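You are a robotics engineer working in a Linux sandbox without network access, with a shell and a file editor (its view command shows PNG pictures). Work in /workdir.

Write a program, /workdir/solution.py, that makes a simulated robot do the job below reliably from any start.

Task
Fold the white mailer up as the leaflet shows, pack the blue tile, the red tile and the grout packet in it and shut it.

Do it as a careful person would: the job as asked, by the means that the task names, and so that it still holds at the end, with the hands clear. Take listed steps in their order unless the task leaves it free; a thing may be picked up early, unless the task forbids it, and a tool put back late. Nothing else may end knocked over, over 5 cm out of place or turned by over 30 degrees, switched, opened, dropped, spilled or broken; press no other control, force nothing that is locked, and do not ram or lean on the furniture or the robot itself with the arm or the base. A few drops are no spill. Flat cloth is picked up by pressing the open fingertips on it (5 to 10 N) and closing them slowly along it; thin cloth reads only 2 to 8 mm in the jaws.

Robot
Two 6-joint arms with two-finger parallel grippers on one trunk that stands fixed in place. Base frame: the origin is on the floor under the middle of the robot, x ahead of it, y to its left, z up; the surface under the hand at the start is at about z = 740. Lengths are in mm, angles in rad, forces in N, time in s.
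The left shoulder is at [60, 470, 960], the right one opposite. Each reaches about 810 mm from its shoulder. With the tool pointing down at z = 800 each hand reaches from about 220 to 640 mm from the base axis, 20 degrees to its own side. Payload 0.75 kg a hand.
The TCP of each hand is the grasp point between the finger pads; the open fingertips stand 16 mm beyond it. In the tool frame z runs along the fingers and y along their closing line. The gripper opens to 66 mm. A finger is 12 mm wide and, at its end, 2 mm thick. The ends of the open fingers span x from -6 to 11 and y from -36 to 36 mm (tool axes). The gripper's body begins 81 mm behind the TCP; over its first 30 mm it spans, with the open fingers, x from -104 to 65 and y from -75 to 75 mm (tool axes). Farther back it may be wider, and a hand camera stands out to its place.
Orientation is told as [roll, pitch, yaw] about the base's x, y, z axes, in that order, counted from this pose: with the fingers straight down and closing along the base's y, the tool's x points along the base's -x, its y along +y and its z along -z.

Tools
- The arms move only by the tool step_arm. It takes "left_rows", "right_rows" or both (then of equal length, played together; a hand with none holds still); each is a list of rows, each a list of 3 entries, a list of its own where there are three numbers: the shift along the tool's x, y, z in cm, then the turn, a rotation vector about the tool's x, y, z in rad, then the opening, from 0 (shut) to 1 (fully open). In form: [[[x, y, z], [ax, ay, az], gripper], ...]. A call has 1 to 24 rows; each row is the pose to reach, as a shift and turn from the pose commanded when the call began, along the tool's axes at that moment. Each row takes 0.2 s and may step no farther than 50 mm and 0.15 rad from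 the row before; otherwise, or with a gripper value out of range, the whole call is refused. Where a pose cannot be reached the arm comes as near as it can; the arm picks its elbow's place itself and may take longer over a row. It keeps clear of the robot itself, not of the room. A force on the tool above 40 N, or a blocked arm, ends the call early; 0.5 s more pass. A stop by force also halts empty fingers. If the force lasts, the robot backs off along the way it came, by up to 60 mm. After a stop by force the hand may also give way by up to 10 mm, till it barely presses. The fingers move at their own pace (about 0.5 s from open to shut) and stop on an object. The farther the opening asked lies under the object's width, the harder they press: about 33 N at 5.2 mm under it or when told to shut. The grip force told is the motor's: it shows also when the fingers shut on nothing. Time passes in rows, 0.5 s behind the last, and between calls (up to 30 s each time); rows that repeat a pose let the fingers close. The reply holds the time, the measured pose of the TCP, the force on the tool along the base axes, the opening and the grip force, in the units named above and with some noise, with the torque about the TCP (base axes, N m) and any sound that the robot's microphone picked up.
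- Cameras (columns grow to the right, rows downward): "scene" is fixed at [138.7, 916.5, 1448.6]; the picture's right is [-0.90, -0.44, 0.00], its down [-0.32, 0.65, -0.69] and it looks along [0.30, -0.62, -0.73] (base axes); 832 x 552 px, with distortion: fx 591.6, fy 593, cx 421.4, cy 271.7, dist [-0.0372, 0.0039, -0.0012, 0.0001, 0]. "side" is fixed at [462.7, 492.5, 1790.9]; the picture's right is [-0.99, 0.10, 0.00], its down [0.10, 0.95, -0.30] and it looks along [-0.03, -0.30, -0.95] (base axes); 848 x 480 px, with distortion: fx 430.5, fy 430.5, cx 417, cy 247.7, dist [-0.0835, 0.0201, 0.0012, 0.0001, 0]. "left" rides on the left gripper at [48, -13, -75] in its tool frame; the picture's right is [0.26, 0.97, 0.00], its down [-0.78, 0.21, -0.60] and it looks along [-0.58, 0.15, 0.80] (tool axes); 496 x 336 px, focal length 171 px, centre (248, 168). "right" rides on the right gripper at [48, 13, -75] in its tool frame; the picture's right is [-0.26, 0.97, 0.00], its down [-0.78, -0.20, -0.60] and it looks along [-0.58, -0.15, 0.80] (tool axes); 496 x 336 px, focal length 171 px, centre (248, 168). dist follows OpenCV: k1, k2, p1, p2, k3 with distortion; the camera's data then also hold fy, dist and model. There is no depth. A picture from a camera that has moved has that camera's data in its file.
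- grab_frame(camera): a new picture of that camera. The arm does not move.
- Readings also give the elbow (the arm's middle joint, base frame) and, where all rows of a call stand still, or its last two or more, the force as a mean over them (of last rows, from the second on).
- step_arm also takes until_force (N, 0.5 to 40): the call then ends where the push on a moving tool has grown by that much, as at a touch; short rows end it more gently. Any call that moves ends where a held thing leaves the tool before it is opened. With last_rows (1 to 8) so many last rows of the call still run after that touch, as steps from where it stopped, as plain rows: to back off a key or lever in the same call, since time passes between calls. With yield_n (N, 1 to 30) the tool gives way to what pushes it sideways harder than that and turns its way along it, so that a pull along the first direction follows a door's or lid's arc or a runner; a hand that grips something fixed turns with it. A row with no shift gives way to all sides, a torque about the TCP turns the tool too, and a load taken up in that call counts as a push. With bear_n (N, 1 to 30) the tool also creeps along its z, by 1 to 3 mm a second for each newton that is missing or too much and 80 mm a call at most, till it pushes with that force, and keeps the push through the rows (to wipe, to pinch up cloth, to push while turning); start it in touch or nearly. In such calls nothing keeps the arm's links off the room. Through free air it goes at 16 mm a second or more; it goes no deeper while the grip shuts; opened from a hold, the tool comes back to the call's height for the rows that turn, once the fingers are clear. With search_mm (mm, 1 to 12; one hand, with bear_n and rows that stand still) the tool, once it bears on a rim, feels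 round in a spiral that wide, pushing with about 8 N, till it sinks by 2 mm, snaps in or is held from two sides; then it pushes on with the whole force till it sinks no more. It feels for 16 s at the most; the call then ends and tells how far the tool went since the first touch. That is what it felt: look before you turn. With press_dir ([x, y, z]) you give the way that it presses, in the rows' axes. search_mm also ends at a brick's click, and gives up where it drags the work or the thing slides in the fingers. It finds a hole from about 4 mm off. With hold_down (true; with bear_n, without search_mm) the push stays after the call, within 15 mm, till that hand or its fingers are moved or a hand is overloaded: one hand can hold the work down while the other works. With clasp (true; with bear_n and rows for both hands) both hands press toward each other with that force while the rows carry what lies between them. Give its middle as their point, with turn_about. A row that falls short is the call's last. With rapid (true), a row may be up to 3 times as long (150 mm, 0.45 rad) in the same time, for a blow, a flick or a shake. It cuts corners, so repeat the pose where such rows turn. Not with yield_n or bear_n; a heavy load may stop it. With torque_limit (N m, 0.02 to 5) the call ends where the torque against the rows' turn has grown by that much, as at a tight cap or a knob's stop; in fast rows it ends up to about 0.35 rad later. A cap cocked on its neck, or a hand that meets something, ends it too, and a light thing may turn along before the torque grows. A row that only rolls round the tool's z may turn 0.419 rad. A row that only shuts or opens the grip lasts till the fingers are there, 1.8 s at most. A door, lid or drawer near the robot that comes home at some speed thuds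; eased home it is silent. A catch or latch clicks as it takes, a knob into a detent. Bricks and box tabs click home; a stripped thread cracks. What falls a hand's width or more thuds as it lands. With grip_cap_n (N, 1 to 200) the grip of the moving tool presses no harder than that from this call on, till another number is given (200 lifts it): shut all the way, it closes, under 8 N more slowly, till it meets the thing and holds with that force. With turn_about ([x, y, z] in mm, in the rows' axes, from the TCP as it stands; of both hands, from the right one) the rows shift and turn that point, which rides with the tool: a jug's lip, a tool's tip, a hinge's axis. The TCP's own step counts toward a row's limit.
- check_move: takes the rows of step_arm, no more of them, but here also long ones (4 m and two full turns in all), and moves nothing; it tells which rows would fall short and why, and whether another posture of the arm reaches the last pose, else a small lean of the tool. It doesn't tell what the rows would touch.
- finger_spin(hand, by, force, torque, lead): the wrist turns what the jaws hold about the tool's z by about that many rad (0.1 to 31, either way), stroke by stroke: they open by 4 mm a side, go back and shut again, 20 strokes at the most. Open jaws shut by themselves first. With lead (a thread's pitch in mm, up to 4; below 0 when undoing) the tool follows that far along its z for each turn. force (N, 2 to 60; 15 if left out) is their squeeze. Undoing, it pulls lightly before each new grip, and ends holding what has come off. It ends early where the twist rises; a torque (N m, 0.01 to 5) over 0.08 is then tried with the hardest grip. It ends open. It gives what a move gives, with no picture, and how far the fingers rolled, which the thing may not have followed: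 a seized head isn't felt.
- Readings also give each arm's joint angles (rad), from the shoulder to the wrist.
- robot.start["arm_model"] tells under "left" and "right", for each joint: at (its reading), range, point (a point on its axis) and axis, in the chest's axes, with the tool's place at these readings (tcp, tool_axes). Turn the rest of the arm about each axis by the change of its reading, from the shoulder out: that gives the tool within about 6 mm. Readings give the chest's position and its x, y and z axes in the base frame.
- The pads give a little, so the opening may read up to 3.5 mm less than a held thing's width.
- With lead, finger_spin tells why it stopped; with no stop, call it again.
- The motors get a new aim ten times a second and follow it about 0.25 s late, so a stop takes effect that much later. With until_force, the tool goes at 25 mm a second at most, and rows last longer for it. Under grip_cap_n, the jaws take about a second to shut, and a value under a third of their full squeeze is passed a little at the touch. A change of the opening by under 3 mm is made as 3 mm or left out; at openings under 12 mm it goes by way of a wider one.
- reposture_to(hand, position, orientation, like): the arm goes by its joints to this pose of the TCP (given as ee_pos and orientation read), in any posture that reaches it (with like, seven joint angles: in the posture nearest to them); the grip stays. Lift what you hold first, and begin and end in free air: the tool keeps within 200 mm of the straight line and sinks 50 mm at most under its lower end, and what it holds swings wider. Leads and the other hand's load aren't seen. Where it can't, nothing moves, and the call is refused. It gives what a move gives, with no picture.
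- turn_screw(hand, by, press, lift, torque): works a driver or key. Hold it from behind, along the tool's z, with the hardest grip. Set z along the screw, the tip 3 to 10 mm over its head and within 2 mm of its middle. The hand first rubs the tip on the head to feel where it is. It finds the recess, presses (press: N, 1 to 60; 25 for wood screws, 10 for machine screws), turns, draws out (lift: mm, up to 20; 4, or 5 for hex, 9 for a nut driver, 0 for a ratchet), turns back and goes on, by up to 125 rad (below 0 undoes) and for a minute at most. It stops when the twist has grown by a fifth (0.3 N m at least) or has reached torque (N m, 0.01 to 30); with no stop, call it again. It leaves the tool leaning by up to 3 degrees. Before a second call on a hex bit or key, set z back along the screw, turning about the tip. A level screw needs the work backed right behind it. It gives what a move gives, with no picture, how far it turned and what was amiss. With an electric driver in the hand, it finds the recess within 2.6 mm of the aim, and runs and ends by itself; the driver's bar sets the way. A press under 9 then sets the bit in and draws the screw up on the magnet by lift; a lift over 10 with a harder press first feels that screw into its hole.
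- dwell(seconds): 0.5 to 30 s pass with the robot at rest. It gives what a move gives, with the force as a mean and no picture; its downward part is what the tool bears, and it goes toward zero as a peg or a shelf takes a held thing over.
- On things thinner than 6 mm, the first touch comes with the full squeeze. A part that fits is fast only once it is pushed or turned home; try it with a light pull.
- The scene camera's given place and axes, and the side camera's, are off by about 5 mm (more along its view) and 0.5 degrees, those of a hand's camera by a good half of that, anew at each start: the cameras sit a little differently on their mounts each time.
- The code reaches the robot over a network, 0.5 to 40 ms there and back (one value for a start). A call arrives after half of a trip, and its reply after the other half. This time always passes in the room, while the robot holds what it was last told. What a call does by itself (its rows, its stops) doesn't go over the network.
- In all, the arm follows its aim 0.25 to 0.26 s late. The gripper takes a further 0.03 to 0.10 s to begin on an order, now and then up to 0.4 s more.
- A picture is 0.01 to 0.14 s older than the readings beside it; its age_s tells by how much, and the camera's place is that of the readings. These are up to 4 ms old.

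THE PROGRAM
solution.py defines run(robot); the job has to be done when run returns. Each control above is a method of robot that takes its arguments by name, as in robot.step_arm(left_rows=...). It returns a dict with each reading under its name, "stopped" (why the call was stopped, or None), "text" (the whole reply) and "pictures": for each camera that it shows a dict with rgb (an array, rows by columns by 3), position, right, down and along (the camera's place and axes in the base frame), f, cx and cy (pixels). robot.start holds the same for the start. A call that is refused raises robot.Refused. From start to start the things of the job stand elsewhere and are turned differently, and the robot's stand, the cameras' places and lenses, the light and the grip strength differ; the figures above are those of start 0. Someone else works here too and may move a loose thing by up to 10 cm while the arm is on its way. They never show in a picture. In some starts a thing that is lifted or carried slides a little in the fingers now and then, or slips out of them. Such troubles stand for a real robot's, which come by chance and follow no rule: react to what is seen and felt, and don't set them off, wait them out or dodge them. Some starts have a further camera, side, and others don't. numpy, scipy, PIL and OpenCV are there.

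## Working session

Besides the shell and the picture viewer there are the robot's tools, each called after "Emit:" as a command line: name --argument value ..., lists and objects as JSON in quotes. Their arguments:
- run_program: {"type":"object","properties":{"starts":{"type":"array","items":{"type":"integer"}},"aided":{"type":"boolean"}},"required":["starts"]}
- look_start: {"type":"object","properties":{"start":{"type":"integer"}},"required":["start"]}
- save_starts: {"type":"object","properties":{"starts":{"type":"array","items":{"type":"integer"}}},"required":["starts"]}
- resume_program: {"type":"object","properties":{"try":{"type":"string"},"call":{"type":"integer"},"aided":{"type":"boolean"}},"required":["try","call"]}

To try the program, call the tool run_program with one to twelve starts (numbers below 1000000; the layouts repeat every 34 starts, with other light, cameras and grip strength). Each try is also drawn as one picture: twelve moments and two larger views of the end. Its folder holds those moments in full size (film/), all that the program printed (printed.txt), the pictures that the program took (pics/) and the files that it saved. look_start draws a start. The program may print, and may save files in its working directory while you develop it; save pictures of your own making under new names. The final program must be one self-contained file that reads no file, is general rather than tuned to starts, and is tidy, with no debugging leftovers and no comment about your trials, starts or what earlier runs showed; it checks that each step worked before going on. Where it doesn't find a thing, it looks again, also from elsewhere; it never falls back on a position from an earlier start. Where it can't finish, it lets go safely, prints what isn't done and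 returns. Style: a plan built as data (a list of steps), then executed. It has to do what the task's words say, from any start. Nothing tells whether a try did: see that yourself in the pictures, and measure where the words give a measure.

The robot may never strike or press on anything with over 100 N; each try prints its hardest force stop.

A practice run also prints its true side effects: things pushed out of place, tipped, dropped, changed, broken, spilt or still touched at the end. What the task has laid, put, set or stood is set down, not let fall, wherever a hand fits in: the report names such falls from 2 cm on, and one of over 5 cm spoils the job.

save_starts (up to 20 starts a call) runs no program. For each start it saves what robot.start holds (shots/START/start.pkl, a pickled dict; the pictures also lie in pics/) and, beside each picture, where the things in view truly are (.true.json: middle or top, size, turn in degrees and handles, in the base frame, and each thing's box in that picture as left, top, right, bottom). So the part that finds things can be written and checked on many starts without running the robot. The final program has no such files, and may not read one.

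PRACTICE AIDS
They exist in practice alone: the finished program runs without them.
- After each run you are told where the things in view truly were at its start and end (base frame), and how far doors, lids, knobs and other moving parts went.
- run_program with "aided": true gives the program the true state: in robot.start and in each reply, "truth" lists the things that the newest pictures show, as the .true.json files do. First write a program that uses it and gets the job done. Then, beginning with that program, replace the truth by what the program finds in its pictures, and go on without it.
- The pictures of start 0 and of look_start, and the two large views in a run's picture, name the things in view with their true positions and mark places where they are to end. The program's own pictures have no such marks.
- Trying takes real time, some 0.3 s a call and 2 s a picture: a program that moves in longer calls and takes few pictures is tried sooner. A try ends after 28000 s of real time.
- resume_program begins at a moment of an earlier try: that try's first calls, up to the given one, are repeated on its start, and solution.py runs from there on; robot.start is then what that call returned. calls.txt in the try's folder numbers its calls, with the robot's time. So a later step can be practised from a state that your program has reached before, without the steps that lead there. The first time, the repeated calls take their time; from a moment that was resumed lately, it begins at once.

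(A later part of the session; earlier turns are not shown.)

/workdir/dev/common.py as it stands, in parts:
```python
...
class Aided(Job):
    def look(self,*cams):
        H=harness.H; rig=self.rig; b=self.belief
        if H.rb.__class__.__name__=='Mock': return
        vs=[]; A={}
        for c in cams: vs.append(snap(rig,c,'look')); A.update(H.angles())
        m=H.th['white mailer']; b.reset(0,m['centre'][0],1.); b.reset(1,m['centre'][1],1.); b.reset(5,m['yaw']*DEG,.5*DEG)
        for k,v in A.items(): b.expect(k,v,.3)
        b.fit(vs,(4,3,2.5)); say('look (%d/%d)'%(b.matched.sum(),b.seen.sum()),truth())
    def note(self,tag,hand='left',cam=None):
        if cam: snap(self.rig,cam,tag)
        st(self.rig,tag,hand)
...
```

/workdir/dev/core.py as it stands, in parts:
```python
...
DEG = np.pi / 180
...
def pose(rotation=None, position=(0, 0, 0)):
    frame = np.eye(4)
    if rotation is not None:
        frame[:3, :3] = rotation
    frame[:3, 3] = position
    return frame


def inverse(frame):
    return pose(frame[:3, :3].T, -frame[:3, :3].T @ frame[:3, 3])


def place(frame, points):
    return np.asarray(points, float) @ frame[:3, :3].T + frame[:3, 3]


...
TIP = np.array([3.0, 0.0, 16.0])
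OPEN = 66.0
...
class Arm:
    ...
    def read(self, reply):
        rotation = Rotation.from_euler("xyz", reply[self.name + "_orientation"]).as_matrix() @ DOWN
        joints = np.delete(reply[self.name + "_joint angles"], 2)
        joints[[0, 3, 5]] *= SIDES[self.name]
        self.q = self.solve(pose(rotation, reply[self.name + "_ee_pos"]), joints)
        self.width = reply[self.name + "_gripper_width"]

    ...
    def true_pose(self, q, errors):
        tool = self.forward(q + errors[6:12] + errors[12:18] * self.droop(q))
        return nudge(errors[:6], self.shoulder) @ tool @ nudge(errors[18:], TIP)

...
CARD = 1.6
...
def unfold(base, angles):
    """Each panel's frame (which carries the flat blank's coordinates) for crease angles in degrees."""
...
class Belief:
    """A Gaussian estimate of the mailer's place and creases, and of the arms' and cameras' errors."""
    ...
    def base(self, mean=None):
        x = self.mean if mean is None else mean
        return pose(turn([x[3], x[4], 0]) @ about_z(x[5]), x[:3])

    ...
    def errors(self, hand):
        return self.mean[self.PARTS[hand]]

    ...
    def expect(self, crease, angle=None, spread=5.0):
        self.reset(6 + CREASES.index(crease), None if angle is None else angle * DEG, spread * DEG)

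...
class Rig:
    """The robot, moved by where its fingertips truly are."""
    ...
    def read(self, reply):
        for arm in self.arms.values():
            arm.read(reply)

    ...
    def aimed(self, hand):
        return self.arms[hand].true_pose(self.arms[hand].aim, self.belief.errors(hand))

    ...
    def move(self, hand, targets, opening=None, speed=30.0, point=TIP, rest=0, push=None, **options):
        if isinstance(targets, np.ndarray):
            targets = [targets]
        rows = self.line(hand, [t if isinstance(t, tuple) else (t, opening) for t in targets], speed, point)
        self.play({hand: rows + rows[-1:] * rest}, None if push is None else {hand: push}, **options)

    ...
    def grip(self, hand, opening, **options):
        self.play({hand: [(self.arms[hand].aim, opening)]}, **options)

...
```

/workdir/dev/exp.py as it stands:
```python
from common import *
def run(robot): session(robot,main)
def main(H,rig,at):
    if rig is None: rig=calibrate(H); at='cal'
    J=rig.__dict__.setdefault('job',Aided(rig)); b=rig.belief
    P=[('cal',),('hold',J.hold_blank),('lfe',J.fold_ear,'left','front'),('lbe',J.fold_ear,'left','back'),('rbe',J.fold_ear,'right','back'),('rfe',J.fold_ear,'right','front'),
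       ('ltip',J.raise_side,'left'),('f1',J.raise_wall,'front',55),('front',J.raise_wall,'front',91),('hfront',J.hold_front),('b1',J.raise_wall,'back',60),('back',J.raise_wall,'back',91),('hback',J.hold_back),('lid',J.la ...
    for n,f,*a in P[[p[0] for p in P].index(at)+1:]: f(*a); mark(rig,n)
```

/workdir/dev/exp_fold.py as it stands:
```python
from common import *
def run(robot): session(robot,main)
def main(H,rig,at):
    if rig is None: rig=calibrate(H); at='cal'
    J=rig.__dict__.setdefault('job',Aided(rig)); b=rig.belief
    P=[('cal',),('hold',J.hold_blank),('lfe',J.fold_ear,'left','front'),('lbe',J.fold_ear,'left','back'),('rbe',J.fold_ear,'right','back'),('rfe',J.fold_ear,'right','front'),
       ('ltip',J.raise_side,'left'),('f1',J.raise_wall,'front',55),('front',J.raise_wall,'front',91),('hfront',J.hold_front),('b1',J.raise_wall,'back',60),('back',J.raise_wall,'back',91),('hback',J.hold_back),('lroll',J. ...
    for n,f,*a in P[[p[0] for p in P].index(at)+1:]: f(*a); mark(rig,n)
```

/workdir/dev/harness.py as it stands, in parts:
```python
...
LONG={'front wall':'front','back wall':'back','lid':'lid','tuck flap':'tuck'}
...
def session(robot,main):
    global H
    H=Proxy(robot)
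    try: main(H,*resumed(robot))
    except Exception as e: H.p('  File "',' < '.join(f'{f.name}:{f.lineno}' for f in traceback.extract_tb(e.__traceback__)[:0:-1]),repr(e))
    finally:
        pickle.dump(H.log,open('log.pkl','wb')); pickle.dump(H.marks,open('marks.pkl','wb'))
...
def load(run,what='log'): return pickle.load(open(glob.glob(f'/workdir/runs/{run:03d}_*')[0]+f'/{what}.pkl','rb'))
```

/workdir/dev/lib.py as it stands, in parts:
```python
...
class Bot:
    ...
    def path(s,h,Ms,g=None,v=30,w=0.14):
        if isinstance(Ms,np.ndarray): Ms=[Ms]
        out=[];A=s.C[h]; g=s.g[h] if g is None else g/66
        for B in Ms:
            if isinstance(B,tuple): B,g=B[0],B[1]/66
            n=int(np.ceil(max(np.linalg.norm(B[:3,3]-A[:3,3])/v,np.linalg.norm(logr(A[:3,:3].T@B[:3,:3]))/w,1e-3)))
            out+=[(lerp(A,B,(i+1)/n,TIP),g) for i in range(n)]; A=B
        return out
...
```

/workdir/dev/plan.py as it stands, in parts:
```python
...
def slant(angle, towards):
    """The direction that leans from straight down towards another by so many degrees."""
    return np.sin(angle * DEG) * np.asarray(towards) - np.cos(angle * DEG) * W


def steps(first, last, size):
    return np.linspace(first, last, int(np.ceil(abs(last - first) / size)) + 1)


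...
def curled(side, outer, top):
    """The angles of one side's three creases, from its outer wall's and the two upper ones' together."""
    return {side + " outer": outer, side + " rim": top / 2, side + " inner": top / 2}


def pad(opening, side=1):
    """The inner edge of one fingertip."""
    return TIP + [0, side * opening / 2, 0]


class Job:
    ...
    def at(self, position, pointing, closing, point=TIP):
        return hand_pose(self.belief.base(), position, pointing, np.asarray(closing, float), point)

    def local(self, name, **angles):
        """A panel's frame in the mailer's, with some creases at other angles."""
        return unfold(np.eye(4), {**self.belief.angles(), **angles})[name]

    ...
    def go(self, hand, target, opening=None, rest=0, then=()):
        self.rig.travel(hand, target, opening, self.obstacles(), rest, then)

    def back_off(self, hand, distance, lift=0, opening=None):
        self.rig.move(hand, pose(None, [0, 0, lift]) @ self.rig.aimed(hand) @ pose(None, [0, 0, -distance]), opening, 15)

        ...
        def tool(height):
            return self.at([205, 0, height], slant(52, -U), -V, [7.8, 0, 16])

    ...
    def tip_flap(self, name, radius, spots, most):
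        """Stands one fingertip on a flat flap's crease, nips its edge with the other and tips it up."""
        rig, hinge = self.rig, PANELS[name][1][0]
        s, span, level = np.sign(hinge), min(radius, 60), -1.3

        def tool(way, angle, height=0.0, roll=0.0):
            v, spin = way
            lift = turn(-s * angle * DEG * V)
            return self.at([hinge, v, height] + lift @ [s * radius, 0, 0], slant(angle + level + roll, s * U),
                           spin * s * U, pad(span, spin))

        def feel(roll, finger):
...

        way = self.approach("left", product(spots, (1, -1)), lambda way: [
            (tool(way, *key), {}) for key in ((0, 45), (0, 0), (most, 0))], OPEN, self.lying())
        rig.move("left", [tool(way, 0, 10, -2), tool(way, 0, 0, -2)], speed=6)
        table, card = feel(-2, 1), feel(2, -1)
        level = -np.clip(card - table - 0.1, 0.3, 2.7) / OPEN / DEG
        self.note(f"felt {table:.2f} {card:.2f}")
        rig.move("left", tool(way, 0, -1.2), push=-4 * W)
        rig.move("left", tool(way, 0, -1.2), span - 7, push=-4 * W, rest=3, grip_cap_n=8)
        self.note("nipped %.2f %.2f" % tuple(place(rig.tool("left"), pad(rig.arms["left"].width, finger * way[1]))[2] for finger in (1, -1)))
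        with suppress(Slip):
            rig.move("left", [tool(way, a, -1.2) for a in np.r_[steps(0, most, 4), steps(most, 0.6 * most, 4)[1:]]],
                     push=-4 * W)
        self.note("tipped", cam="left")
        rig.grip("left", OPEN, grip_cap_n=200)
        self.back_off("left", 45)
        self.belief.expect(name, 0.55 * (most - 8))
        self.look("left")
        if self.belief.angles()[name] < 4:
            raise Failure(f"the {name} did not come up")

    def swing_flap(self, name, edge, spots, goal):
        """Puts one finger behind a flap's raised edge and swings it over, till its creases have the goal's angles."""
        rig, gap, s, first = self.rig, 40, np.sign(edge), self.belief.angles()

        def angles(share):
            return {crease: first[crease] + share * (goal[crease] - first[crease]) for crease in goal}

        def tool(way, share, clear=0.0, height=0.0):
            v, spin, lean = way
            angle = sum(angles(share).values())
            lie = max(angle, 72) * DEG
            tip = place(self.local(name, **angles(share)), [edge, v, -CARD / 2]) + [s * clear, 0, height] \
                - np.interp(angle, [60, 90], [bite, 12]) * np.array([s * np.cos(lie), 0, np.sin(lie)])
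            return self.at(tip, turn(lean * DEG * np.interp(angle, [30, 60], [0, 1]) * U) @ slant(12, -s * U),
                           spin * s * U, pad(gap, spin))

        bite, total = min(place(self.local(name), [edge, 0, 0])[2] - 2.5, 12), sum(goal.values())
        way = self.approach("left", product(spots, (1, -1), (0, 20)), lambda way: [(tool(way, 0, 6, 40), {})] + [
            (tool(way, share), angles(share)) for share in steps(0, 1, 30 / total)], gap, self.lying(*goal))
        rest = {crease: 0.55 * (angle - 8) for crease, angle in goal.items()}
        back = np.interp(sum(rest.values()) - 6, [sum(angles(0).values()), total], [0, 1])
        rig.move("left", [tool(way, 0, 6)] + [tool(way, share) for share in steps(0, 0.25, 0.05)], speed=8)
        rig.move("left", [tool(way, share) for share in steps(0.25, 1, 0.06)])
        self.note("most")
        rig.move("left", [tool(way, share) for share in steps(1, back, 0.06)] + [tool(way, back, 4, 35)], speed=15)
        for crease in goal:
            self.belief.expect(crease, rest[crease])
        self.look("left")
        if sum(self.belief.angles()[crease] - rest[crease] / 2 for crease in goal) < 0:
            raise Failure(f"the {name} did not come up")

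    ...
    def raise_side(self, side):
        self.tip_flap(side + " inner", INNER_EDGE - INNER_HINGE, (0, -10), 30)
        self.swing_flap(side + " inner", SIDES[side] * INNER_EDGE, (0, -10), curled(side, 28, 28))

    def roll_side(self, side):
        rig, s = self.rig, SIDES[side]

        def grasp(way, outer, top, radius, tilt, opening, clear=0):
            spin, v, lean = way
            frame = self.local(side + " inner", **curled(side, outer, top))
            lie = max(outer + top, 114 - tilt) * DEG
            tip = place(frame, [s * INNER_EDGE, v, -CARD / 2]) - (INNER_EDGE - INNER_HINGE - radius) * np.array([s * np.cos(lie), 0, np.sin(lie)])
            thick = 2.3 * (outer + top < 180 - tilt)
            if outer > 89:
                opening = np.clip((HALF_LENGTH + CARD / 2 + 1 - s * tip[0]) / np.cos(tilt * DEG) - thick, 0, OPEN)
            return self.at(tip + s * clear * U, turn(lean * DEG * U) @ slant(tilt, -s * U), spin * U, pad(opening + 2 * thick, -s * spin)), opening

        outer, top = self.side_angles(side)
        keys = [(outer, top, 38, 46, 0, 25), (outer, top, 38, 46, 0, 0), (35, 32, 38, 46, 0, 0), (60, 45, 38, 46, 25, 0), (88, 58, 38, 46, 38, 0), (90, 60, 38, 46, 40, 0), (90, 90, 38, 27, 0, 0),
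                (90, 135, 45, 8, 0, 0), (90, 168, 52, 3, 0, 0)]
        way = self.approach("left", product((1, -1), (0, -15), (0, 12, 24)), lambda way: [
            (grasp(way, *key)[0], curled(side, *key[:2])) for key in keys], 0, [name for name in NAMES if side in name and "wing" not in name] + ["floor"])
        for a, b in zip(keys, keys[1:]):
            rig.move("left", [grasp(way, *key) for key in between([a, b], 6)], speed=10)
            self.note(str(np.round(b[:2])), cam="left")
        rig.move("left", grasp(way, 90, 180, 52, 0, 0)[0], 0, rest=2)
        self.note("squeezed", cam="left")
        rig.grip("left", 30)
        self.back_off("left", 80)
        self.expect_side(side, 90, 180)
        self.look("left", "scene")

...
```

Emit:
resume_program --try "026_start5" --call 104 --aided true

```text
start 5: the program ran to its end; ended at 245 s after 12 calls; force stops 0; side effects: sample box right inner is still touched; picture: runs/033_start5/film.png
truly, at the start (base frame, mm): white mailer middle [388.0, 224.0, 741.0], turned -92.0 degrees; blue tile middle [483.0, -228.0, 757.0], turned -29.0 degrees; white mailer inside top [392.0, 223.0, 742.0], turned -92.0 degrees; red tile middle [528.0, -156.0, 757.0], turned -29.0 degrees; grout packet middle [572.0, -84.0, 758.0], turned -34.0 degrees; sample board middle [528.0, -156.0, 744.0], turned -31.0 degrees; white mailer right inner wall middle [380.0, 22.0, 741.0], turned to 0.0 degrees (shut 90.0, open 0.0); white mailer right front ear middle [290.0, 106.0, 741.0], turned to -0.0 degrees (shut 90.0, open 0.0); white mailer front wall middle [293.0, 227.0, 741.0], turned to 0.0 degrees (shut 90.0, open 0.0); white mailer right outer wall middle [383.0, 94.0, 741.0], turned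 to 0.0 degrees (shut 90.0, open 0.0); white mailer right wall top middle [381.0, 57.0, 741.0], turned to 0.0 degrees (shut 90.0, open 0.0); white mailer right back ear middle [477.0, 99.0, 741.0], turned to 0.0 degrees (shut 90.0, open 0.0); white mailer back wall middle [483.0, 220.0, 741.0], turned to -0.0 degrees (shut 90.0, open 0.0); white mailer left front ear middle [299.0, 348.0, 741.0], turned to -0.0 degrees (shut 90.0, open 0.0); white mailer left outer wall middle [392.0, 353.0, 741.0], turned to -0.0 degrees (shut 90.0, open 0.0); white mailer left wall top middle [394.0, 390.0, 741.0], turned to 0.0 degrees (shut 90.0, open 0.0)
truly, at the end (base frame, mm): white mailer middle [389.0, 224.0, 741.0], turned -93.0 degrees; blue tile middle [483.0, -228.0, 757.0], turned -29.0 degrees; white mailer inside top [393.0, 223.0, 742.0], turned -93.0 degrees; red tile middle [528.0, -156.0, 757.0], turned -29.0 degrees; grout packet middle [572.0, -84.0, 758.0], turned -34.0 degrees; white mailer right inner wall middle [380.0, 22.0, 741.0], turned to 0.3 degrees (shut 90.0, open 0.0); white mailer right wall top middle [382.0, 57.0, 741.0], turned to -0.3 degrees (shut 90.0, open 0.0); white mailer left inner wall middle [399.0, 425.0, 741.0], turned to 0.3 degrees (shut 90.0, open 0.0); white mailer left wall top middle [397.0, 390.0, 741.0], turned to -0.3 degrees (shut 90.0, open 0.0); white mailer right outer wall middle [383.0, 94.0, 741.0], turned to -0.0 degrees (shut 90.0, open 0.0); white mailer left outer wall middle [395.0, 353.0, 741.0], turned to 0.0 degrees (shut 90.0, open 0.0); white mailer left front ear middle [301.0, 328.0, 767.0], turned to 74.8 degrees (shut 90.0, open 0.0); white mailer left back ear middle [487.0, 320.0, 767.0], turned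 to 75.0 degrees (shut 90.0, open 0.0); white mailer right back ear middle [478.0, 118.0, 767.0], turned to 74.0 degrees (shut 90.0, open 0.0); white mailer right front ear middle [291.0, 127.0, 767.0], turned to 74.1 degrees (shut 90.0, open 0.0); white mailer right lid wing middle [574.0, 102.0, 741.0], turned to 0.1 degrees (shut 90.0, open 0.0)
truly, parts that move: white mailer right inner wall turns from 90 (shut) to 0 (open) degrees: 0 at the start, 0 to 0.3 on the way, 0.3 at the end; white mailer right front ear turns from 90 (shut) to 0 (open) degrees: -0 at the start, -0 to 74.1 on the way, 74.1 at the end; white mailer front wall turns from 90 (shut) to 0 (open) degrees: 0 at the start, 0 to 0 on the way, 0 at the end; white mailer right outer wall turns from 90 (shut) to 0 (open) degrees: 0 at the start, 0 to 0 on the way, -0 at the end; white mailer right wall top turns from 90 (shut) to 0 (open) degrees: 0 at the start, -0.3 to 0 on the way, -0.3 at the end; white mailer right back ear turns from 90 (shut) to 0 (open) degrees: 0 at the start, 0 to 74 on the way, 74 at the end; white mailer back wall turns from 90 (shut) to 0 (open) degrees: -0 at the start, -0 to -0 on the way, -0 at the end; white mailer left front ear turns from 90 (shut) to 0 (open) degrees: -0 at the start, -0 to 74.8 on the way, 74.8 at the end
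```

```bash
cd /workdir; N=110 ./last 6 .5 | cut -c1-170 | grep -v "chose\|gripped\|look"
```

```text
12:34
104 resumed 026_start5 rfe 0.2
109 felt 739.59 741.80 at [-204.7  -10.2    2. ] miss [-0.3  0.2 -1.9] g 65.9 F [ 0 -8 18] | T 389 224 741 -93 t0 rfe=74 rbe=74 lfe=75 lbe=75
111 nipped 739.68 741.79 at [-204.4  -10.2    0.7] miss [-0.6  0.3 -1. ] g 62.8 F [ 0  2 14] | T 389 224 741 -93 t0 rfe=74 rbe=74 lfe=75 lbe=75
113 tipped at [-201.   -11.3    9.7] miss [-1.9  1.3  1.2] g 52.6 F [ 3  7 -4] | T 389 224 741 -93 t0 rfe=74 rbe=74 lfe=75 lbe=75
  File " tip_flap:156 < raise_side:285 < main:8 Failure('the left inner did not come up')
```

```bash
cd /workdir/dev; python3 - <<'E'
s=open('plan.py').read()
s=s.replace('''span - 7, push=-4 * W, rest=3, grip_cap_n=8)''','''span - 3, push=-4 * W)''')
s=s.replace('''steps(most, 0.6 * most, 4)[1:]]],
                     push=-4 * W)''','''steps(most, 0.6 * most, 4)[1:]]],
                     span - 9, push=-4 * W, grip_cap_n=8)''').replace("min(radius, 60), -1.3","min(radius, 61), -1.3")
open('plan.py','w').write(s)
E
python3 dry.py 5 26 rfe | cut -c1-190 | tail -1
```

```text
dry ok t=361
```

Emit:
resume_program --try "026_start5" --call 104 --aided true

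```text
start 5: the program ran to its end; ended at 259 s after 18 calls; force stops 0; side effects: sample box right inner is still touched; picture: runs/034_start5/film.png
truly, at the start (base frame, mm): white mailer middle [388.0, 224.0, 741.0], turned -92.0 degrees; blue tile middle [483.0, -228.0, 757.0], turned -29.0 degrees; white mailer inside top [392.0, 223.0, 742.0], turned -92.0 degrees; red tile middle [528.0, -156.0, 757.0], turned -29.0 degrees; grout packet middle [572.0, -84.0, 758.0], turned -34.0 degrees; sample board middle [528.0, -156.0, 744.0], turned -31.0 degrees; white mailer right inner wall middle [380.0, 22.0, 741.0], turned to 0.0 degrees (shut 90.0, open 0.0); white mailer right front ear middle [290.0, 106.0, 741.0], turned to -0.0 degrees (shut 90.0, open 0.0); white mailer front wall middle [293.0, 227.0, 741.0], turned to 0.0 degrees (shut 90.0, open 0.0); white mailer right outer wall middle [383.0, 94.0, 741.0], turned to 0.0 degrees (shut 90.0, open 0.0); white mailer right wall top middle [381.0, 57.0, 741.0], turned to 0.0 degrees (shut 90.0, open 0.0); white mailer right back ear middle [477.0, 99.0, 741.0], turned to 0.0 degrees (shut 90.0, open 0.0); white mailer back wall middle [483.0, 220.0, 741.0], turned to -0.0 degrees (shut 90.0, open 0.0); white mailer left front ear middle [299.0, 348.0, 741.0], turned to -0.0 degrees (shut 90.0, open 0.0); white mailer left outer wall middle [392.0, 353.0, 741.0], turned to -0.0 degrees (shut 90.0, open 0.0); white mailer left wall top middle [394.0, 390.0, 741.0], turned to 0.0 degrees (shut 90.0, open 0.0)
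truly, at the end (base frame, mm): white mailer middle [389.0, 223.0, 741.0], turned -93.0 degrees; blue tile middle [483.0, -228.0, 757.0], turned -29.0 degrees; white mailer inside top [393.0, 223.0, 742.0], turned -93.0 degrees; red tile middle [528.0, -156.0, 757.0], turned -29.0 degrees; grout packet middle [572.0, -84.0, 758.0], turned -34.0 degrees; white mailer right inner wall middle [380.0, 21.0, 741.0], turned to 0.3 degrees (shut 90.0, open 0.0); white mailer right wall top middle [382.0, 57.0, 741.0], turned to -0.3 degrees (shut 90.0, open 0.0); white mailer left inner wall middle [399.0, 425.0, 746.0], turned to 7.7 degrees (shut 90.0, open 0.0); white mailer right outer wall middle [383.0, 94.0, 741.0], turned to -0.0 degrees (shut 90.0, open 0.0); white mailer left wall top middle [397.0, 389.0, 741.0], turned to -0.2 degrees (shut 90.0, open 0.0); white mailer left outer wall middle [395.0, 353.0, 741.0], turned to 0.4 degrees (shut 90.0, open 0.0); white mailer right back ear middle [478.0, 118.0, 767.0], turned to 73.9 degrees (shut 90.0, open 0.0); white mailer right front ear middle [291.0, 127.0, 767.0], turned to 74.1 degrees (shut 90.0, open 0.0); white mailer left back ear middle [487.0, 319.0, 767.0], turned to 74.9 degrees (shut 90.0, open 0.0); white mailer left front ear middle [301.0, 328.0, 767.0], turned to 74.7 degrees (shut 90.0, open 0.0); white mailer right lid wing middle [574.0, 101.0, 741.0], turned to 0.1 degrees (shut 90.0, open 0.0)
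truly, parts that move: white mailer right inner wall turns from 90 (shut) to 0 (open) degrees: 0 at the start, 0 to 0.3 on the way, 0.3 at the end; white mailer right front ear turns from 90 (shut) to 0 (open) degrees: -0 at the start, -0 to 74.1 on the way, 74.1 at the end; white mailer front wall turns from 90 (shut) to 0 (open) degrees: 0 at the start, 0 to 0 on the way, 0 at the end; white mailer right outer wall turns from 90 (shut) to 0 (open) degrees: 0 at the start, 0 to 0.1 on the way, -0 at the end; white mailer right wall top turns from 90 (shut) to 0 (open) degrees: 0 at the start, -0.3 to 0 on the way, -0.3 at the end; white mailer right back ear turns from 90 (shut) to 0 (open) degrees: 0 at the start, 0 to 74 on the way, 73.9 at the end; white mailer back wall turns from 90 (shut) to 0 (open) degrees: -0 at the start, -0 to -0 on the way, -0 at the end; white mailer left front ear turns from 90 (shut) to 0 (open) degrees: -0 at the start, -0 to 74.8 on the way, 74.7 at the end
```

```bash
cd /workdir; N=110 ./last 6 .5 | cut -c1-170 | grep -v "chose\|gripped\|look"
```

```text
12:36
104 resumed 026_start5 rfe 0.2
109 felt 739.63 741.73 at [-204.   -10.5    2.1] miss [-0.5  0.5 -2. ] g 65.9 F [ 0 -7 17] | T 389 224 741 -93 t0 rfe=74 rbe=74 lfe=75 lbe=75
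111 nipped 739.61 741.66 at [-203.6  -10.4    0.6] miss [-0.9  0.4 -0.9] g 61.2 F [ 0  3 15] | T 389 224 741 -93 t0 rfe=74 rbe=74 lfe=75 lbe=75
113 tipped at [-202.7  -10.8    9.8] miss [0.2 0.8 0.9] g 52.3 F [ 3  8 -4] | T 389 224 741 -93 t0 rfe=74 rbe=74 lr=-3 li=4 lfe=75 lbe=75
120 most at [-176.9    0.2   90.5] miss [ 0.4 -0.1  0.7] g 40.2 F [ 0  1 -6] | T 389 223 741 -93 t0 rfe=74 rbe=74 li=8 lfe=75 lbe=75
  File " swing_flap:187 < raise_side:286 < main:8 Failure('the left inner did not come up')
```

```bash
cd /workdir/dev; cat > /tmp/a.py <<'E'
import sys; sys.path.insert(0,'/workdir/dev')
from harness import *
np.set_printoptions(precision=2)
for e in load(30)[:6]:
    b=Belief(None); b.mean=e['mean']; A={LONG[n[13:]]:t['now'] for n,t in e['th'].items() if n[13:] in LONG}
    F=unfold(b.base(),A)['left inner']; T,w=e['tools']['left']
    print(e['tag'],[A['left '+k] for k in ('outer','rim','inner')],w,[place(inverse(F)@T,TIP+[0,s*w/2,0]) for s in (1,-1)],(inverse(F)@T)[:3,2]/DEG)
print(e['th']['white mailer left inner wall'], e['th']['white mailer'])
E
python3 /tmp/a.py
```

```text
look [0.2, -0.0, -0.0] 65.9 [array([-236.36,    0.56,   44.71]), array([-170.48,    0.59,   46.48])] [  1.54   0.15 -57.27]
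8 [-0.0, -0.2, 7.2] 61.2 [array([-234.  ,   -0.46,    0.57]), array([-172.81,   -0.46,    0.98])] [  0.38   0.01 -57.29]
16 [-0.0, 0.1, 15.0] 61.2 [array([-233.84,   -0.54,    0.65]), array([-172.64,   -0.48,    1.04])] [  0.37  -0.13 -57.29]
24 [-0.0, 0.1, 23.0] 61.2 [array([-233.58,   -0.21,    0.74]), array([-172.38,   -0.21,    1.09])] [  0.32  -0.13 -57.29]
32 [-0.0, -2.4, 2.5] 56.6 [array([-220.81,    0.05,   30.59]), array([-172.01,   -0.16,    1.9 ])] [-29.04  -0.13 -49.39]
40 [-0.0, -2.4, 2.5] 56.6 [array([-216.33,    0.26,   36.89]), array([-171.88,   -0.16,    1.84])] [-35.48  -0.03 -44.99]
{'name': 'white mailer left inner wall', 'centre': [399.0, 425.0, 741.0], 'handles': [[400.0, 451.0, 741.0]], 'moves': 'turns', 'axis': [1.0, -0.05, 0.0], 'pivot': [397.0, 392.0, 741.0], 'now': 2.5, 'shut_open': [90.0, 0.0]} {'name': 'white mailer', 'centre': [389.0, 224.0, 741.0], 'size': [191.0, 122.0, 2.0], 'yaw': -93.0, 'tilt': 0, 'foot_top_z': [740.0, 742.0]}
```

```bash
cd /workdir/dev; python3 - <<'E'
s=open('plan.py').read()
s=s.replace('''np.r_[steps(0, most, 4), steps(most, 0.6 * most, 4)[1:]]],
''','''np.r_[steps(0, most, 5), steps(most, last, 5)[1:]]],
''').replace('''        rig.grip("left", OPEN, grip_cap_n=200)
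        self.back_off("left", 45)
        self.belief.expect(name, 0.55''','''        rig.move("left", pose(None, 45 * W) @ rig.aimed("left"), OPEN, 15, grip_cap_n=200)
        self.belief.expect(name, 0.55''').replace("min(radius, 61), -1.3\n","min(radius, 61), -1.3\n        last = most if radius > span else 0.6 * most\n")
s=s.replace("[edge, v, -CARD / 2]) + [s * clear, 0, height]","[edge, v, -CARD / 2]) + [s * (clear - np.interp(angle, [25, 70], [3, 0])), 0, height]").replace("tool(way, 0, 6, 40)","tool(way, 0, 9, 40)").replace("[tool(way, 0, 6)]","[tool(way, 0, 9)]").replace("tool(way, back, 4, 35)]","tool(way, back, 8), tool(way, back, 8, 35)]")
open('plan.py','w').write(s)
E
python3 dry.py 5 26 rfe | cut -c1-190 | tail -1
```

```text
dry ok t=360
```

Emit:
resume_program --try "026_start5" --call 104 --aided true

```text
start 5: the program ran to its end; ended at 351 s after 80 calls; force stops 1, the hardest at 40 N; side effects: sample box right back ear is still touched; sample box right front ear is still touched; picture: runs/035_start5/film.png
truly, at the start (base frame, mm): white mailer middle [388.0, 224.0, 741.0], turned -92.0 degrees; blue tile middle [483.0, -228.0, 757.0], turned -29.0 degrees; white mailer inside top [392.0, 223.0, 742.0], turned -92.0 degrees; red tile middle [528.0, -156.0, 757.0], turned -29.0 degrees; grout packet middle [572.0, -84.0, 758.0], turned -34.0 degrees; sample board middle [528.0, -156.0, 744.0], turned -31.0 degrees; white mailer right inner wall middle [380.0, 22.0, 741.0], turned to 0.0 degrees (shut 90.0, open 0.0); white mailer right front ear middle [290.0, 106.0, 741.0], turned to -0.0 degrees (shut 90.0, open 0.0); white mailer front wall middle [293.0, 227.0, 741.0], turned to 0.0 degrees (shut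 90.0, open 0.0); white mailer right outer wall middle [383.0, 94.0, 741.0], turned to 0.0 degrees (shut 90.0, open 0.0); white mailer right wall top middle [381.0, 57.0, 741.0], turned to 0.0 degrees (shut 90.0, open 0.0); white mailer right back ear middle [477.0, 99.0, 741.0], turned to 0.0 degrees (shut 90.0, open 0.0); white mailer back wall middle [483.0, 220.0, 741.0], turned to -0.0 degrees (shut 90.0, open 0.0); white mailer left front ear middle [299.0, 348.0, 741.0], turned to -0.0 degrees (shut 90.0, open 0.0); white mailer left outer wall middle [392.0, 353.0, 741.0], turned to -0.0 degrees (shut 90.0, open 0.0); white mailer left wall top middle [394.0, 390.0, 741.0], turned to 0.0 degrees (shut 90.0, open 0.0)
truly, at the end (base frame, mm): white mailer middle [390.0, 224.0, 741.0], turned -93.0 degrees; blue tile middle [483.0, -228.0, 757.0], turned -29.0 degrees; white mailer inside top [394.0, 224.0, 742.0], turned -93.0 degrees; red tile middle [528.0, -156.0, 757.0], turned -29.0 degrees; grout packet middle [572.0, -84.0, 758.0], turned -34.0 degrees; white mailer right back ear middle [421.0, 139.0, 773.0], turned to 112.2 degrees (shut 90.0, open 0.0); white mailer right front ear middle [350.0, 135.0, 775.0], turned to 95.6 degrees (shut 90.0, open 0.0); white mailer left inner wall middle [399.0, 425.0, 753.0], turned to 9.6 degrees (shut 90.0, open 0.0); white mailer right outer wall middle [383.0, 94.0, 741.0], turned to 0.3 degrees (shut 90.0, open 0.0); white mailer left wall top middle [398.0, 390.0, 745.0], turned to 0.9 degrees (shut 90.0, open 0.0); white mailer back wall middle [450.0, 221.0, 775.0], turned to 90.7 degrees (shut 90.0, open 0.0); white mailer right lid wing middle [485.0, 106.0, 854.0], turned to 1.2 degrees (shut 90.0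, open 0.0); white mailer front wall middle [327.0, 227.0, 775.0], turned to 87.3 degrees (shut 90.0, open 0.0); white mailer right wall top middle [381.0, 58.0, 741.0], turned to 0.1 degrees (shut 90.0, open 0.0); white mailer lid middle [491.0, 219.0, 853.0], turned to -43.8 degrees (shut 90.0, open 0.0); white mailer left outer wall middle [396.0, 354.0, 743.0], turned to 2.9 degrees (shut 90.0, open 0.0)
truly, parts that move: white mailer right inner wall turns from 90 (shut) to 0 (open) degrees: 0 at the start, 0 to 0.4 on the way, 0.1 at the end; white mailer right front ear turns from 90 (shut) to 0 (open) degrees: -0 at the start, -0 to 98 on the way, 95.6 at the end; white mailer front wall turns from 90 (shut) to 0 (open) degrees: 0 at the start, 0 to 91.7 on the way, 87.3 at the end; white mailer right outer wall turns from 90 (shut) to 0 (open) degrees: 0 at the start, -0.4 to 1.4 on the way, 0.3 at the end; white mailer right wall top turns from 90 (shut) to 0 (open) degrees: 0 at the start, -0.3 to 0.1 on the way, 0.1 at the end; white mailer right back ear turns from 90 (shut) to 0 (open) degrees: 0 at the start, 0 to 112.2 on the way, 112.2 at the end; white mailer back wall turns from 90 (shut) to 0 (open) degrees: -0 at the start, -0 to 91.8 on the way, 90.7 at the end; white mailer left front ear turns from 90 (shut) to 0 (open) degrees: -0 at the start, -0 to 77.8 on the way, 74.8 at the end
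```

```bash
cd /workdir; N=110 ./last 6 .5 | cut -c1-170 | grep -v "chose\|gripped"
```

```text
12:46
104 resumed 026_start5 rfe 0.2
106 look (105/105) | T 389 224 741 -93 t0 rfe=74 rbe=74 lfe=75 lbe=75
109 felt 739.59 741.63 at [-203.9   -9.9    2. ] miss [-0.6 -0.1 -1.9] g 65.9 F [-1 -9 17] | T 389 224 741 -93 t0 rfe=74 rbe=74 lfe=75 lbe=75
111 nipped 739.62 741.64 at [-204.3  -10.     0.6] miss [-0.2 -0.  -0.9] g 60.1 F [-1 -2 14] | T 389 224 741 -93 t0 rfe=74 rbe=74 lfe=75 lbe=75
113 tipped at [-199.2   -9.7   18.9] miss [-0.1 -0.3 -1.4] g 60.1 F [-3 -9 12] | T 389 224 741 -93 t0 rfe=74 rbe=74 lr=2 li=28 lfe=75 lbe=75
115 look (79/79) | T 389 224 741 -93 t0 rfe=74 rbe=74 lr=-1 li=6 lfe=75 lbe=75
117 look (56/56) | T 389 224 741 -93 t0 rfe=74 rbe=74 lr=-1 li=6 lfe=75 lbe=75
119 most at [-178.7   -0.4   89.8] miss [3.3 0.4 0.7] g 40.2 F [-2  0 -7] | T 389 224 743 -93 t1 ro=1 rw=1 rfe=74 rbe=74 lo=20 lr=13 li=25 lfe=75 lbe=75
121 look (59/59) | T 389 224 741 -93 t0 rw=1 rfe=74 rbe=74 lo=3 lr=1 li=10 lfe=75 lbe=75
121 MARK ltip t=256 real 44
123 look (242/254) | T 389 224 741 -93 t0 rw=1 rfe=74 rbe=74 lo=3 lr=1 li=10 lfe=75
127 most at [-101.6  -62.9   58.6] miss [-0.6  1.5 -0.7] g 0.8 F [-1 -8  4] | T 389 224 741 -93 t0 F=53 rfe=74 rbe=74 lo=3 lr=1 li=10 lfe=76 lbe=75
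132 look (394/409) | T 389 224 741 -93 t0 F=24 rfe=74 rbe=74 lo=3 lr=1 li=10 lfe=75 lbe=75
132 MARK f1 t=270 real 65
135 look (198/204) | T 389 224 741 -93 t0 F=24 rw=1 rfe=74 rbe=74 lo=3 lr=1 li=10 lfe=75
139 most at [-102.4  -27.1   47.8] miss [ 0.2 -0.7 -0.5] g 0.8 F [-1 -7  2] | T 389 224 742 -93 t0 F=90 rfe=74 rbe=74 lo=3 lr=1 li=10 lfe=75 lbe=75
139 MARK front t=285 real 85
142 look (168/193) | T 389 224 741 -93 t0 F=90 rfe=74 rbe=74 lo=3 lr=1 li=10 lfe=75 lbe=75
143 touch at [79.8  5.4 80.8] miss [ 0.2  0.1 -2.8] g 44.9 F [ 9 -4  6] | T 389 224 741 -93 t0 F=90 rfe=76 rbe=74 lo=3 lr=1 li=10 lfe=75 lbe=75
145 pressed at [80.   6.6 78.6] miss [ 0.  -1.1 -0.6] g 44.1 F [ 7 -3 15] | T 389 224 742 -93 t0 F=91 rfe=76 rbe=74 lo=3 lr=1 li=10 lfe=75 lbe=75
148 look (132/154) | T 389 224 742 -92 t1 F=92 ro=1 rfe=76 rbe=74 lo=1 lr=1 li=10 lfe=75 lbe=75
148 MARK hfront t=296 real 98
150 look (165/174) | T 389 224 742 -92 t0 F=92 rfe=76 rbe=74 lbe=75
154 most at [-101.8   55.7   57.8] miss [-0.3  0.6 -0.1] g 0.8 F [ 2  6 -2] | T 389 224 741 -93 t0 F=92 B=59 rfe=76 rbe=74 lr=1 lfe=75 lbe=76
159 look (177/361) | T 389 224 741 -93 t0 F=92 rfe=76 rbe=74 lr=1 lfe=75 lbe=75
159 MARK b1 t=310 real 118
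161 look (181/189) | T 389 224 741 -93 t0 F=92 B=19 rfe=76 rbe=74 lbe=75
165 most at [-102.6   26.5   47.4] miss [ 0.6  1.3 -0.1] g 0.8 F [1 3 4] | T 389 224 741 -93 t0 rw=1 rfe=76 rbe=74 lr=1 li=10 lfe=75 lbe=75
165 MARK back t=319 real 131
168 both at [80.6  9.9 63.9] miss [-0.9 -1.6 -0.4] g 44.5 F [-2  0 20] | T 389 224 741 -93 t0 rw=1 rfe=74 rbe=80 lo=3 lr=1 li=10 lfe=75 lbe=75
170 in at [65.1 11.5 63.3] miss [-3.5 -3.2  0.3] g 44.9 F [10 -5 26] | T 389 224 741 -93 t0 B=91 rw=1 rfe=96 rbe=109 lo=3 lr=1 lfe=75 lbe=75
174 look (380/423) | T 389 224 741 -93 t0 B=92 ro=1 rw=1 rfe=97 rbe=110 lr=1 lfe=75 lbe=75
174 MARK hback t=326 real 142
177 look (118/124) | T 389 224 741 -93 t0 F=89 B=92 T=-1 ro=1 rw=1 rfe=97 rbe=111
182 look (526/590) | T 390 224 741 -93 t0 F=89 B=92 L=-44 T=-1 ro=1 rw=1 rfe=98 rbe=112
182 MARK lid t=342 real 163
  > 184 stopped in row 17 (left hand): the force on the tool passed its limit at 40 N (the readings are from after the stop); the commanded pose is now the measured one
  File " play:744 < travel:803 < go:102 < approach:94 < roll_side:304 < main:8 Failure('stopped in row 17 (left hand): the force on the tool passed its limit at 40 N (the
```

```bash
cd /workdir; tail -2 runs/035_start5/calls.txt | cut -c1-300; ls runs/035_start5 runs/035_start5/film; cd dev; cat > /tmp/a.py <<'E'
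import sys; sys.path.insert(0,'/workdir/dev')
import dry,core,runpy
from harness import *
np.set_printoptions(precision=2)
p=Rig.play
def show(self,plans,*a,**k):
    for i,(q,o) in enumerate(plans['left']):
        if i>28: print(i,q,place(inverse(self.belief.base())@self.arms['left'].true_pose(q,self.belief.errors('left')),TIP).round())
    sys.exit()
Rig.play=show
sys.argv=['dry.py','5','35','lid']; runpy.run_path('/workdir/dev/dry.py',run_name='__main__')
E
python3 /tmp/a.py
```

```text
183 347.5 s step_arm
184 351.4 s step_arm
runs/035_start5:
calls.txt
film
film.png
log.pkl
log.txt
marks.pkl
pics
printed.txt
solution.py

runs/035_start5/film:
00_224s.png
01_240s.png
02_256s.png
03_256s.png
04_270s.png
05_285s.png
06_301s.png
07_319s.png
08_326s.png
09_326s.png
10_342s.png
11_351s.png
call 182
  ! go:102 left gap 1 body -7 jump 0.08 [-0.62  0.16  1.9  -0.78  0.67  0.92] [0.42 0.73 2.   0.52 1.27 2.25]
```

```bash
cd /workdir/dev; python3 - <<'E'
s=open('plan.py').read()
s=s.replace("curled(side, 28, 28)","curled(side, 34, 44)").replace("(35, 32, 38, 46, 0, 0), (60, 45, 38, 46, 25, 0), (88, 58, 38, 46, 38, 0), (90, 60, 38, 46, 40, 0)","(35, 45, 38, 46, 0, 0), (60, 55, 38, 46, 25, 0), (88, 68, 38, 40, 42, 0), (90, 70, 38, 40, 42, 0)").replace("(outer, top, 38, 46, 0, 25), (outer, top, 38, 46, 0, 0)","(outer, top, 38, 40, 0, 25), (outer, top, 38, 40, 0, 0)")
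open('plan.py','w').write(s)
s=open('exp.py').read()
s=s.replace("('lroll'","('more',J.swing_flap,'left inner',-235,(0,),curled('left',34,44)),('lroll'")
open('exp.py','w').write(s)
E
python3 dry.py 5 35 lid | cut -c1-190 | tail -3
```

```text
call 182
dry ok t=385
```

Emit:
resume_program --try "035_start5" --call 182 --aided true

```text
start 5: the program ran to its end; ended at 363 s after 7 calls; force stops 0; side effects: sample box right back ear is still touched; sample box right front ear is still touched; picture: runs/036_start5/film.png
truly, at the start (base frame, mm): white mailer middle [388.0, 224.0, 741.0], turned -92.0 degrees; blue tile middle [483.0, -228.0, 757.0], turned -29.0 degrees; white mailer inside top [392.0, 223.0, 742.0], turned -92.0 degrees; red tile middle [528.0, -156.0, 757.0], turned -29.0 degrees; grout packet middle [572.0, -84.0, 758.0], turned -34.0 degrees; sample board middle [528.0, -156.0, 744.0], turned -31.0 degrees; white mailer right inner wall middle [380.0, 22.0, 741.0], turned to 0.0 degrees (shut 90.0, open 0.0); white mailer right front ear middle [290.0, 106.0, 741.0], turned to -0.0 degrees (shut 90.0, open 0.0); white mailer front wall middle [293.0, 227.0, 741.0], turned to 0.0 degrees (shut 90.0, open 0.0); white mailer right outer wall middle [383.0, 94.0, 741.0], turned to 0.0 degrees (shut 90.0, open 0.0); white mailer right wall top middle [381.0, 57.0, 741.0], turned to 0.0 degrees (shut 90.0, open 0.0); white mailer right back ear middle [477.0, 99.0, 741.0], turned to 0.0 degrees (shut 90.0, open 0.0); white mailer back wall middle [483.0, 220.0, 741.0], turned to -0.0 degrees (shut 90.0, open 0.0); white mailer left front ear middle [299.0, 348.0, 741.0], turned to -0.0 degrees (shut 90.0, open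 0.0); white mailer left outer wall middle [392.0, 353.0, 741.0], turned to -0.0 degrees (shut 90.0, open 0.0); white mailer left wall top middle [394.0, 390.0, 741.0], turned to 0.0 degrees (shut 90.0, open 0.0)
truly, at the end (base frame, mm): white mailer middle [390.0, 224.0, 741.0], turned -93.0 degrees; blue tile middle [483.0, -228.0, 757.0], turned -29.0 degrees; white mailer inside top [394.0, 224.0, 742.0], turned -93.0 degrees; red tile middle [528.0, -156.0, 757.0], turned -29.0 degrees; grout packet middle [572.0, -84.0, 758.0], turned -34.0 degrees; white mailer right back ear middle [420.0, 140.0, 773.0], turned to 112.4 degrees (shut 90.0, open 0.0); white mailer right front ear middle [351.0, 137.0, 774.0], turned to 98.3 degrees (shut 90.0, open 0.0); white mailer left inner wall middle [400.0, 426.0, 745.0], turned to 7.1 degrees (shut 90.0, open 0.0); white mailer right outer wall middle [383.0, 94.0, 742.0], turned to 1.4 degrees (shut 90.0, open 0.0); white mailer left wall top middle [398.0, 390.0, 741.0], turned to -0.6 degrees (shut 90.0, open 0.0); white mailer back wall middle [449.0, 221.0, 775.0], turned to 91.8 degrees (shut 90.0, open 0.0); white mailer right lid wing middle [483.0, 106.0, 855.0], turned to 1.2 degrees (shut 90.0, open 0.0); white mailer front wall middle [328.0, 227.0, 775.0], turned to 89.3 degrees (shut 90.0, open 0.0); white mailer right wall top middle [381.0, 58.0, 743.0], turned to 0.1 degrees (shut 90.0, open 0.0); white mailer left outer wall middle [396.0, 354.0, 741.0], turned to 0.0 degrees (shut 90.0, open 0.0); white mailer lid middle [488.0, 219.0, 853.0], turned to -43.7 degrees (shut 90.0, open 0.0)
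truly, parts that move: white mailer right inner wall turns from 90 (shut) to 0 (open) degrees: 0 at the start, 0 to 0.4 on the way, 0.1 at the end; white mailer right front ear turns from 90 (shut) to 0 (open) degrees: -0 at the start, -0 to 98.3 on the way, 98.3 at the end; white mailer front wall turns from 90 (shut) to 0 (open) degrees: 0 at the start, 0 to 91.7 on the way, 89.3 at the end; white mailer right outer wall turns from 90 (shut) to 0 (open) degrees: 0 at the start, -0.4 to 1.4 on the way, 1.4 at the end; white mailer right wall top turns from 90 (shut) to 0 (open) degrees: 0 at the start, -0.3 to 0.1 on the way, 0.1 at the end; white mailer right back ear turns from 90 (shut) to 0 (open) degrees: 0 at the start, 0 to 112.4 on the way, 112.4 at the end; white mailer back wall turns from 90 (shut) to 0 (open) degrees: -0 at the start, -0 to 91.8 on the way, 91.8 at the end; white mailer left front ear turns from 90 (shut) to 0 (open) degrees: -0 at the start, -0 to 77.8 on the way, 74.8 at the end
```

```bash
cd /workdir; N=110 ./last 4 .6 | cut -c1-170 | grep -v "gripped"
```

```text
12:52
182 resumed 035_start5 lid 0.4
182 chose 21 (0, 1, 0)
185 look (92/103) | T 390 224 741 -93 t0 F=89 B=92 L=-44 ro=1 rw=1 rfe=98 rbe=112 lr=1 li=10
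187 most at [-149.2   -0.1   99.1] miss [1.6 0.1 1.5] g 40.2 F [ 0  0 -8] | T 390 224 741 -93 t0 F=89 B=92 ro=1 rw=1 rfe=98 rbe=112 lr=-1 lfe=75 lbe=75
189 look (106/118) | T 390 224 741 -93 t0 F=89 B=92 L=-44 ro=1 rw=1 rfe=98 rbe=112 lr=-1 li=7
  File " swing_flap:187 < main:8 Failure('the left inner did not come up')
```

```bash
cd /workdir/dev; python3 - <<'E'
s=open('plan.py').read()
s=s.replace("curled(side, 34, 44))","curled(side, 30, 62), 30)").replace("def swing_flap(self, name, edge, spots, goal):","def swing_flap(self, name, edge, spots, goal, tilt=12):").replace("lie = max(angle, 72) * DEG","lie = max(angle, 84 - tilt) * DEG").replace("@ slant(12, -s * U)","@ slant(tilt, -s * U)")
s=s.replace("(35, 45, 38, 46, 0, 0), (60, 55, 38, 46, 25, 0), (88, 68, 38, 40, 42, 0), (90, 70,","(35, 52, 38, 46, 0, 0), (60, 64, 38, 46, 25, 0), (88, 74, 38, 40, 42, 0), (90, 76,")
open('plan.py','w').write(s)
s=open('exp.py').read()
s=s.replace("curled('left',34,44)","curled('left',30,62),30")
open('exp.py','w').write(s)
E
python3 dry.py 5 35 lid | cut -c1-190 | tail -3
```

```text
call 182
dry ok t=383
```

Emit:
resume_program --try "035_start5" --call 182 --aided true

```text
start 5: the program ran to its end; ended at 362 s after 7 calls; force stops 0; side effects: sample box right back ear is still touched; sample box right front ear is still touched; picture: runs/037_start5/film.png
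truly, at the start (base frame, mm): white mailer middle [388.0, 224.0, 741.0], turned -92.0 degrees; blue tile middle [483.0, -228.0, 757.0], turned -29.0 degrees; white mailer inside top [392.0, 223.0, 742.0], turned -92.0 degrees; red tile middle [528.0, -156.0, 757.0], turned -29.0 degrees; grout packet middle [572.0, -84.0, 758.0], turned -34.0 degrees; sample board middle [528.0, -156.0, 744.0], turned -31.0 degrees; white mailer right inner wall middle [380.0, 22.0, 741.0], turned to 0.0 degrees (shut 90.0, open 0.0); white mailer right front ear middle [290.0, 106.0, 741.0], turned to -0.0 degrees (shut 90.0, open 0.0); white mailer front wall middle [293.0, 227.0, 741.0], turned to 0.0 degrees (shut 90.0, open 0.0); white mailer right outer wall middle [383.0, 94.0, 741.0], turned to 0.0 degrees (shut 90.0, open 0.0); white mailer right wall top middle [381.0, 57.0, 741.0], turned to 0.0 degrees (shut 90.0, open 0.0); white mailer right back ear middle [477.0, 99.0, 741.0], turned to 0.0 degrees (shut 90.0, open 0.0); white mailer back wall middle [483.0, 220.0, 741.0], turned to -0.0 degrees (shut 90.0, open 0.0); white mailer left front ear middle [299.0, 348.0, 741.0], turned to -0.0 degrees (shut 90.0, open 0.0); white mailer left outer wall middle [392.0, 353.0, 741.0], turned to -0.0 degrees (shut 90.0, open 0.0); white mailer left wall top middle [394.0, 390.0, 741.0], turned to 0.0 degrees (shut 90.0, open 0.0)
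truly, at the end (base frame, mm): white mailer middle [390.0, 224.0, 741.0], turned -93.0 degrees; blue tile middle [483.0, -228.0, 757.0], turned -29.0 degrees; white mailer inside top [394.0, 224.0, 742.0], turned -93.0 degrees; red tile middle [528.0, -156.0, 757.0], turned -29.0 degrees; grout packet middle [572.0, -84.0, 758.0], turned -34.0 degrees; white mailer right back ear middle [420.0, 140.0, 773.0], turned to 112.3 degrees (shut 90.0, open 0.0); white mailer right front ear middle [351.0, 137.0, 774.0], turned to 98.4 degrees (shut 90.0, open 0.0); white mailer right outer wall middle [383.0, 94.0, 742.0], turned to 1.4 degrees (shut 90.0, open 0.0); white mailer left inner wall middle [400.0, 426.0, 744.0], turned to 6.1 degrees (shut 90.0, open 0.0); white mailer back wall middle [449.0, 221.0, 775.0], turned to 91.8 degrees (shut 90.0, open 0.0); white mailer left wall top middle [398.0, 390.0, 741.0], turned to -0.9 degrees (shut 90.0, open 0.0); white mailer right lid wing middle [483.0, 106.0, 855.0], turned to 1.2 degrees (shut 90.0, open 0.0); white mailer front wall middle [328.0, 227.0, 775.0], turned to 89.2 degrees (shut 90.0, open 0.0); white mailer right wall top middle [381.0, 58.0, 743.0], turned to 0.1 degrees (shut 90.0, open 0.0); white mailer lid middle [488.0, 219.0, 853.0], turned to -43.8 degrees (shut 90.0, open 0.0); white mailer left outer wall middle [396.0, 354.0, 741.0], turned to 0.0 degrees (shut 90.0, open 0.0)
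truly, parts that move: white mailer right inner wall turns from 90 (shut) to 0 (open) degrees: 0 at the start, 0 to 0.1 on the way, 0.1 at the end; white mailer right front ear turns from 90 (shut) to 0 (open) degrees: -0 at the start, -0 to 98.4 on the way, 98.4 at the end; white mailer front wall turns from 90 (shut) to 0 (open) degrees: 0 at the start, 0 to 89.2 on the way, 89.2 at the end; white mailer right outer wall turns from 90 (shut) to 0 (open) degrees: 0 at the start, 0 to 1.4 on the way, 1.4 at the end; white mailer right wall top turns from 90 (shut) to 0 (open) degrees: 0 at the start, 0 to 0.1 on the way, 0.1 at the end; white mailer right back ear turns from 90 (shut) to 0 (open) degrees: 0 at the start, 0 to 112.3 on the way, 112.3 at the end; white mailer back wall turns from 90 (shut) to 0 (open) degrees: -0 at the start, -0 to 91.8 on the way, 91.8 at the end; white mailer left front ear turns from 90 (shut) to 0 (open) degrees: -0 at the start, -0 to 74.8 on the way, 74.8 at the end
```

```bash
cd /workdir; N=110 ./last 4 .6 | cut -c1-170 | grep -v "gripped"
```

```text
12:53
182 resumed 035_start5 lid 0.4
182 chose 21 (0, 1, 0)
185 look (142/191) | T 390 224 741 -93 t0 F=89 B=92 L=-44 ro=1 rw=1 rfe=98 rbe=112 lr=1 li=10
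187 most at [-139.3   -4.1  100.2] miss [0.6 4.1 3.2] g 40.2 F [-1  1 -6] | T 390 224 741 -93 t0 F=89 B=92 ro=1 rw=1 rfe=98 rbe=112 lr=-1 lfe=75 lbe=75
189 look (173/230) | T 390 224 741 -93 t0 F=89 B=92 L=-44 ro=1 rw=1 rfe=98 rbe=112 lr=-1 li=6
  File " swing_flap:187 < main:8 Failure('the left inner did not come up')
```

```bash
cd /workdir
cd dev; cp exp.py exp_fold.py; cat > exp.py <<'E'
from common import *
def run(robot): session(robot,main)
def main(H,rig,at):
    J=rig.job; b=rig.belief
    def tool(p,tilt,g): return J.at(p,slant(tilt,U),-U,pad(g,1))
    J.go('left',tool([-250,0,20],50,40),40,1)
    J.look('left')
    rig.move('left',[tool([-245,0,2.5],50,40),tool([-230,0,2.5],50,40),tool([-215,0,12],50,40),tool([-202,0,24],52,40)],speed=5)
    J.note('under',cam='left')
    def held(o,total): return J.at(place(J.local('left inner',**curled('left',o,total-o)),[-210,0,0]),slant(90-total,U),-U)
    rig.move('left',held(0,38),0,rest=2); J.note('grip',cam='left')
    for o in (8,14,20,26,32,38,44,52,60):
        with suppress(Slip): rig.move('left',held(o,max(38,o+10)),speed=5)
        J.note(str(o),cam='right')
E
python3 dry.py 5 35 lid
```

```text
call 182
dry ok t=365
```

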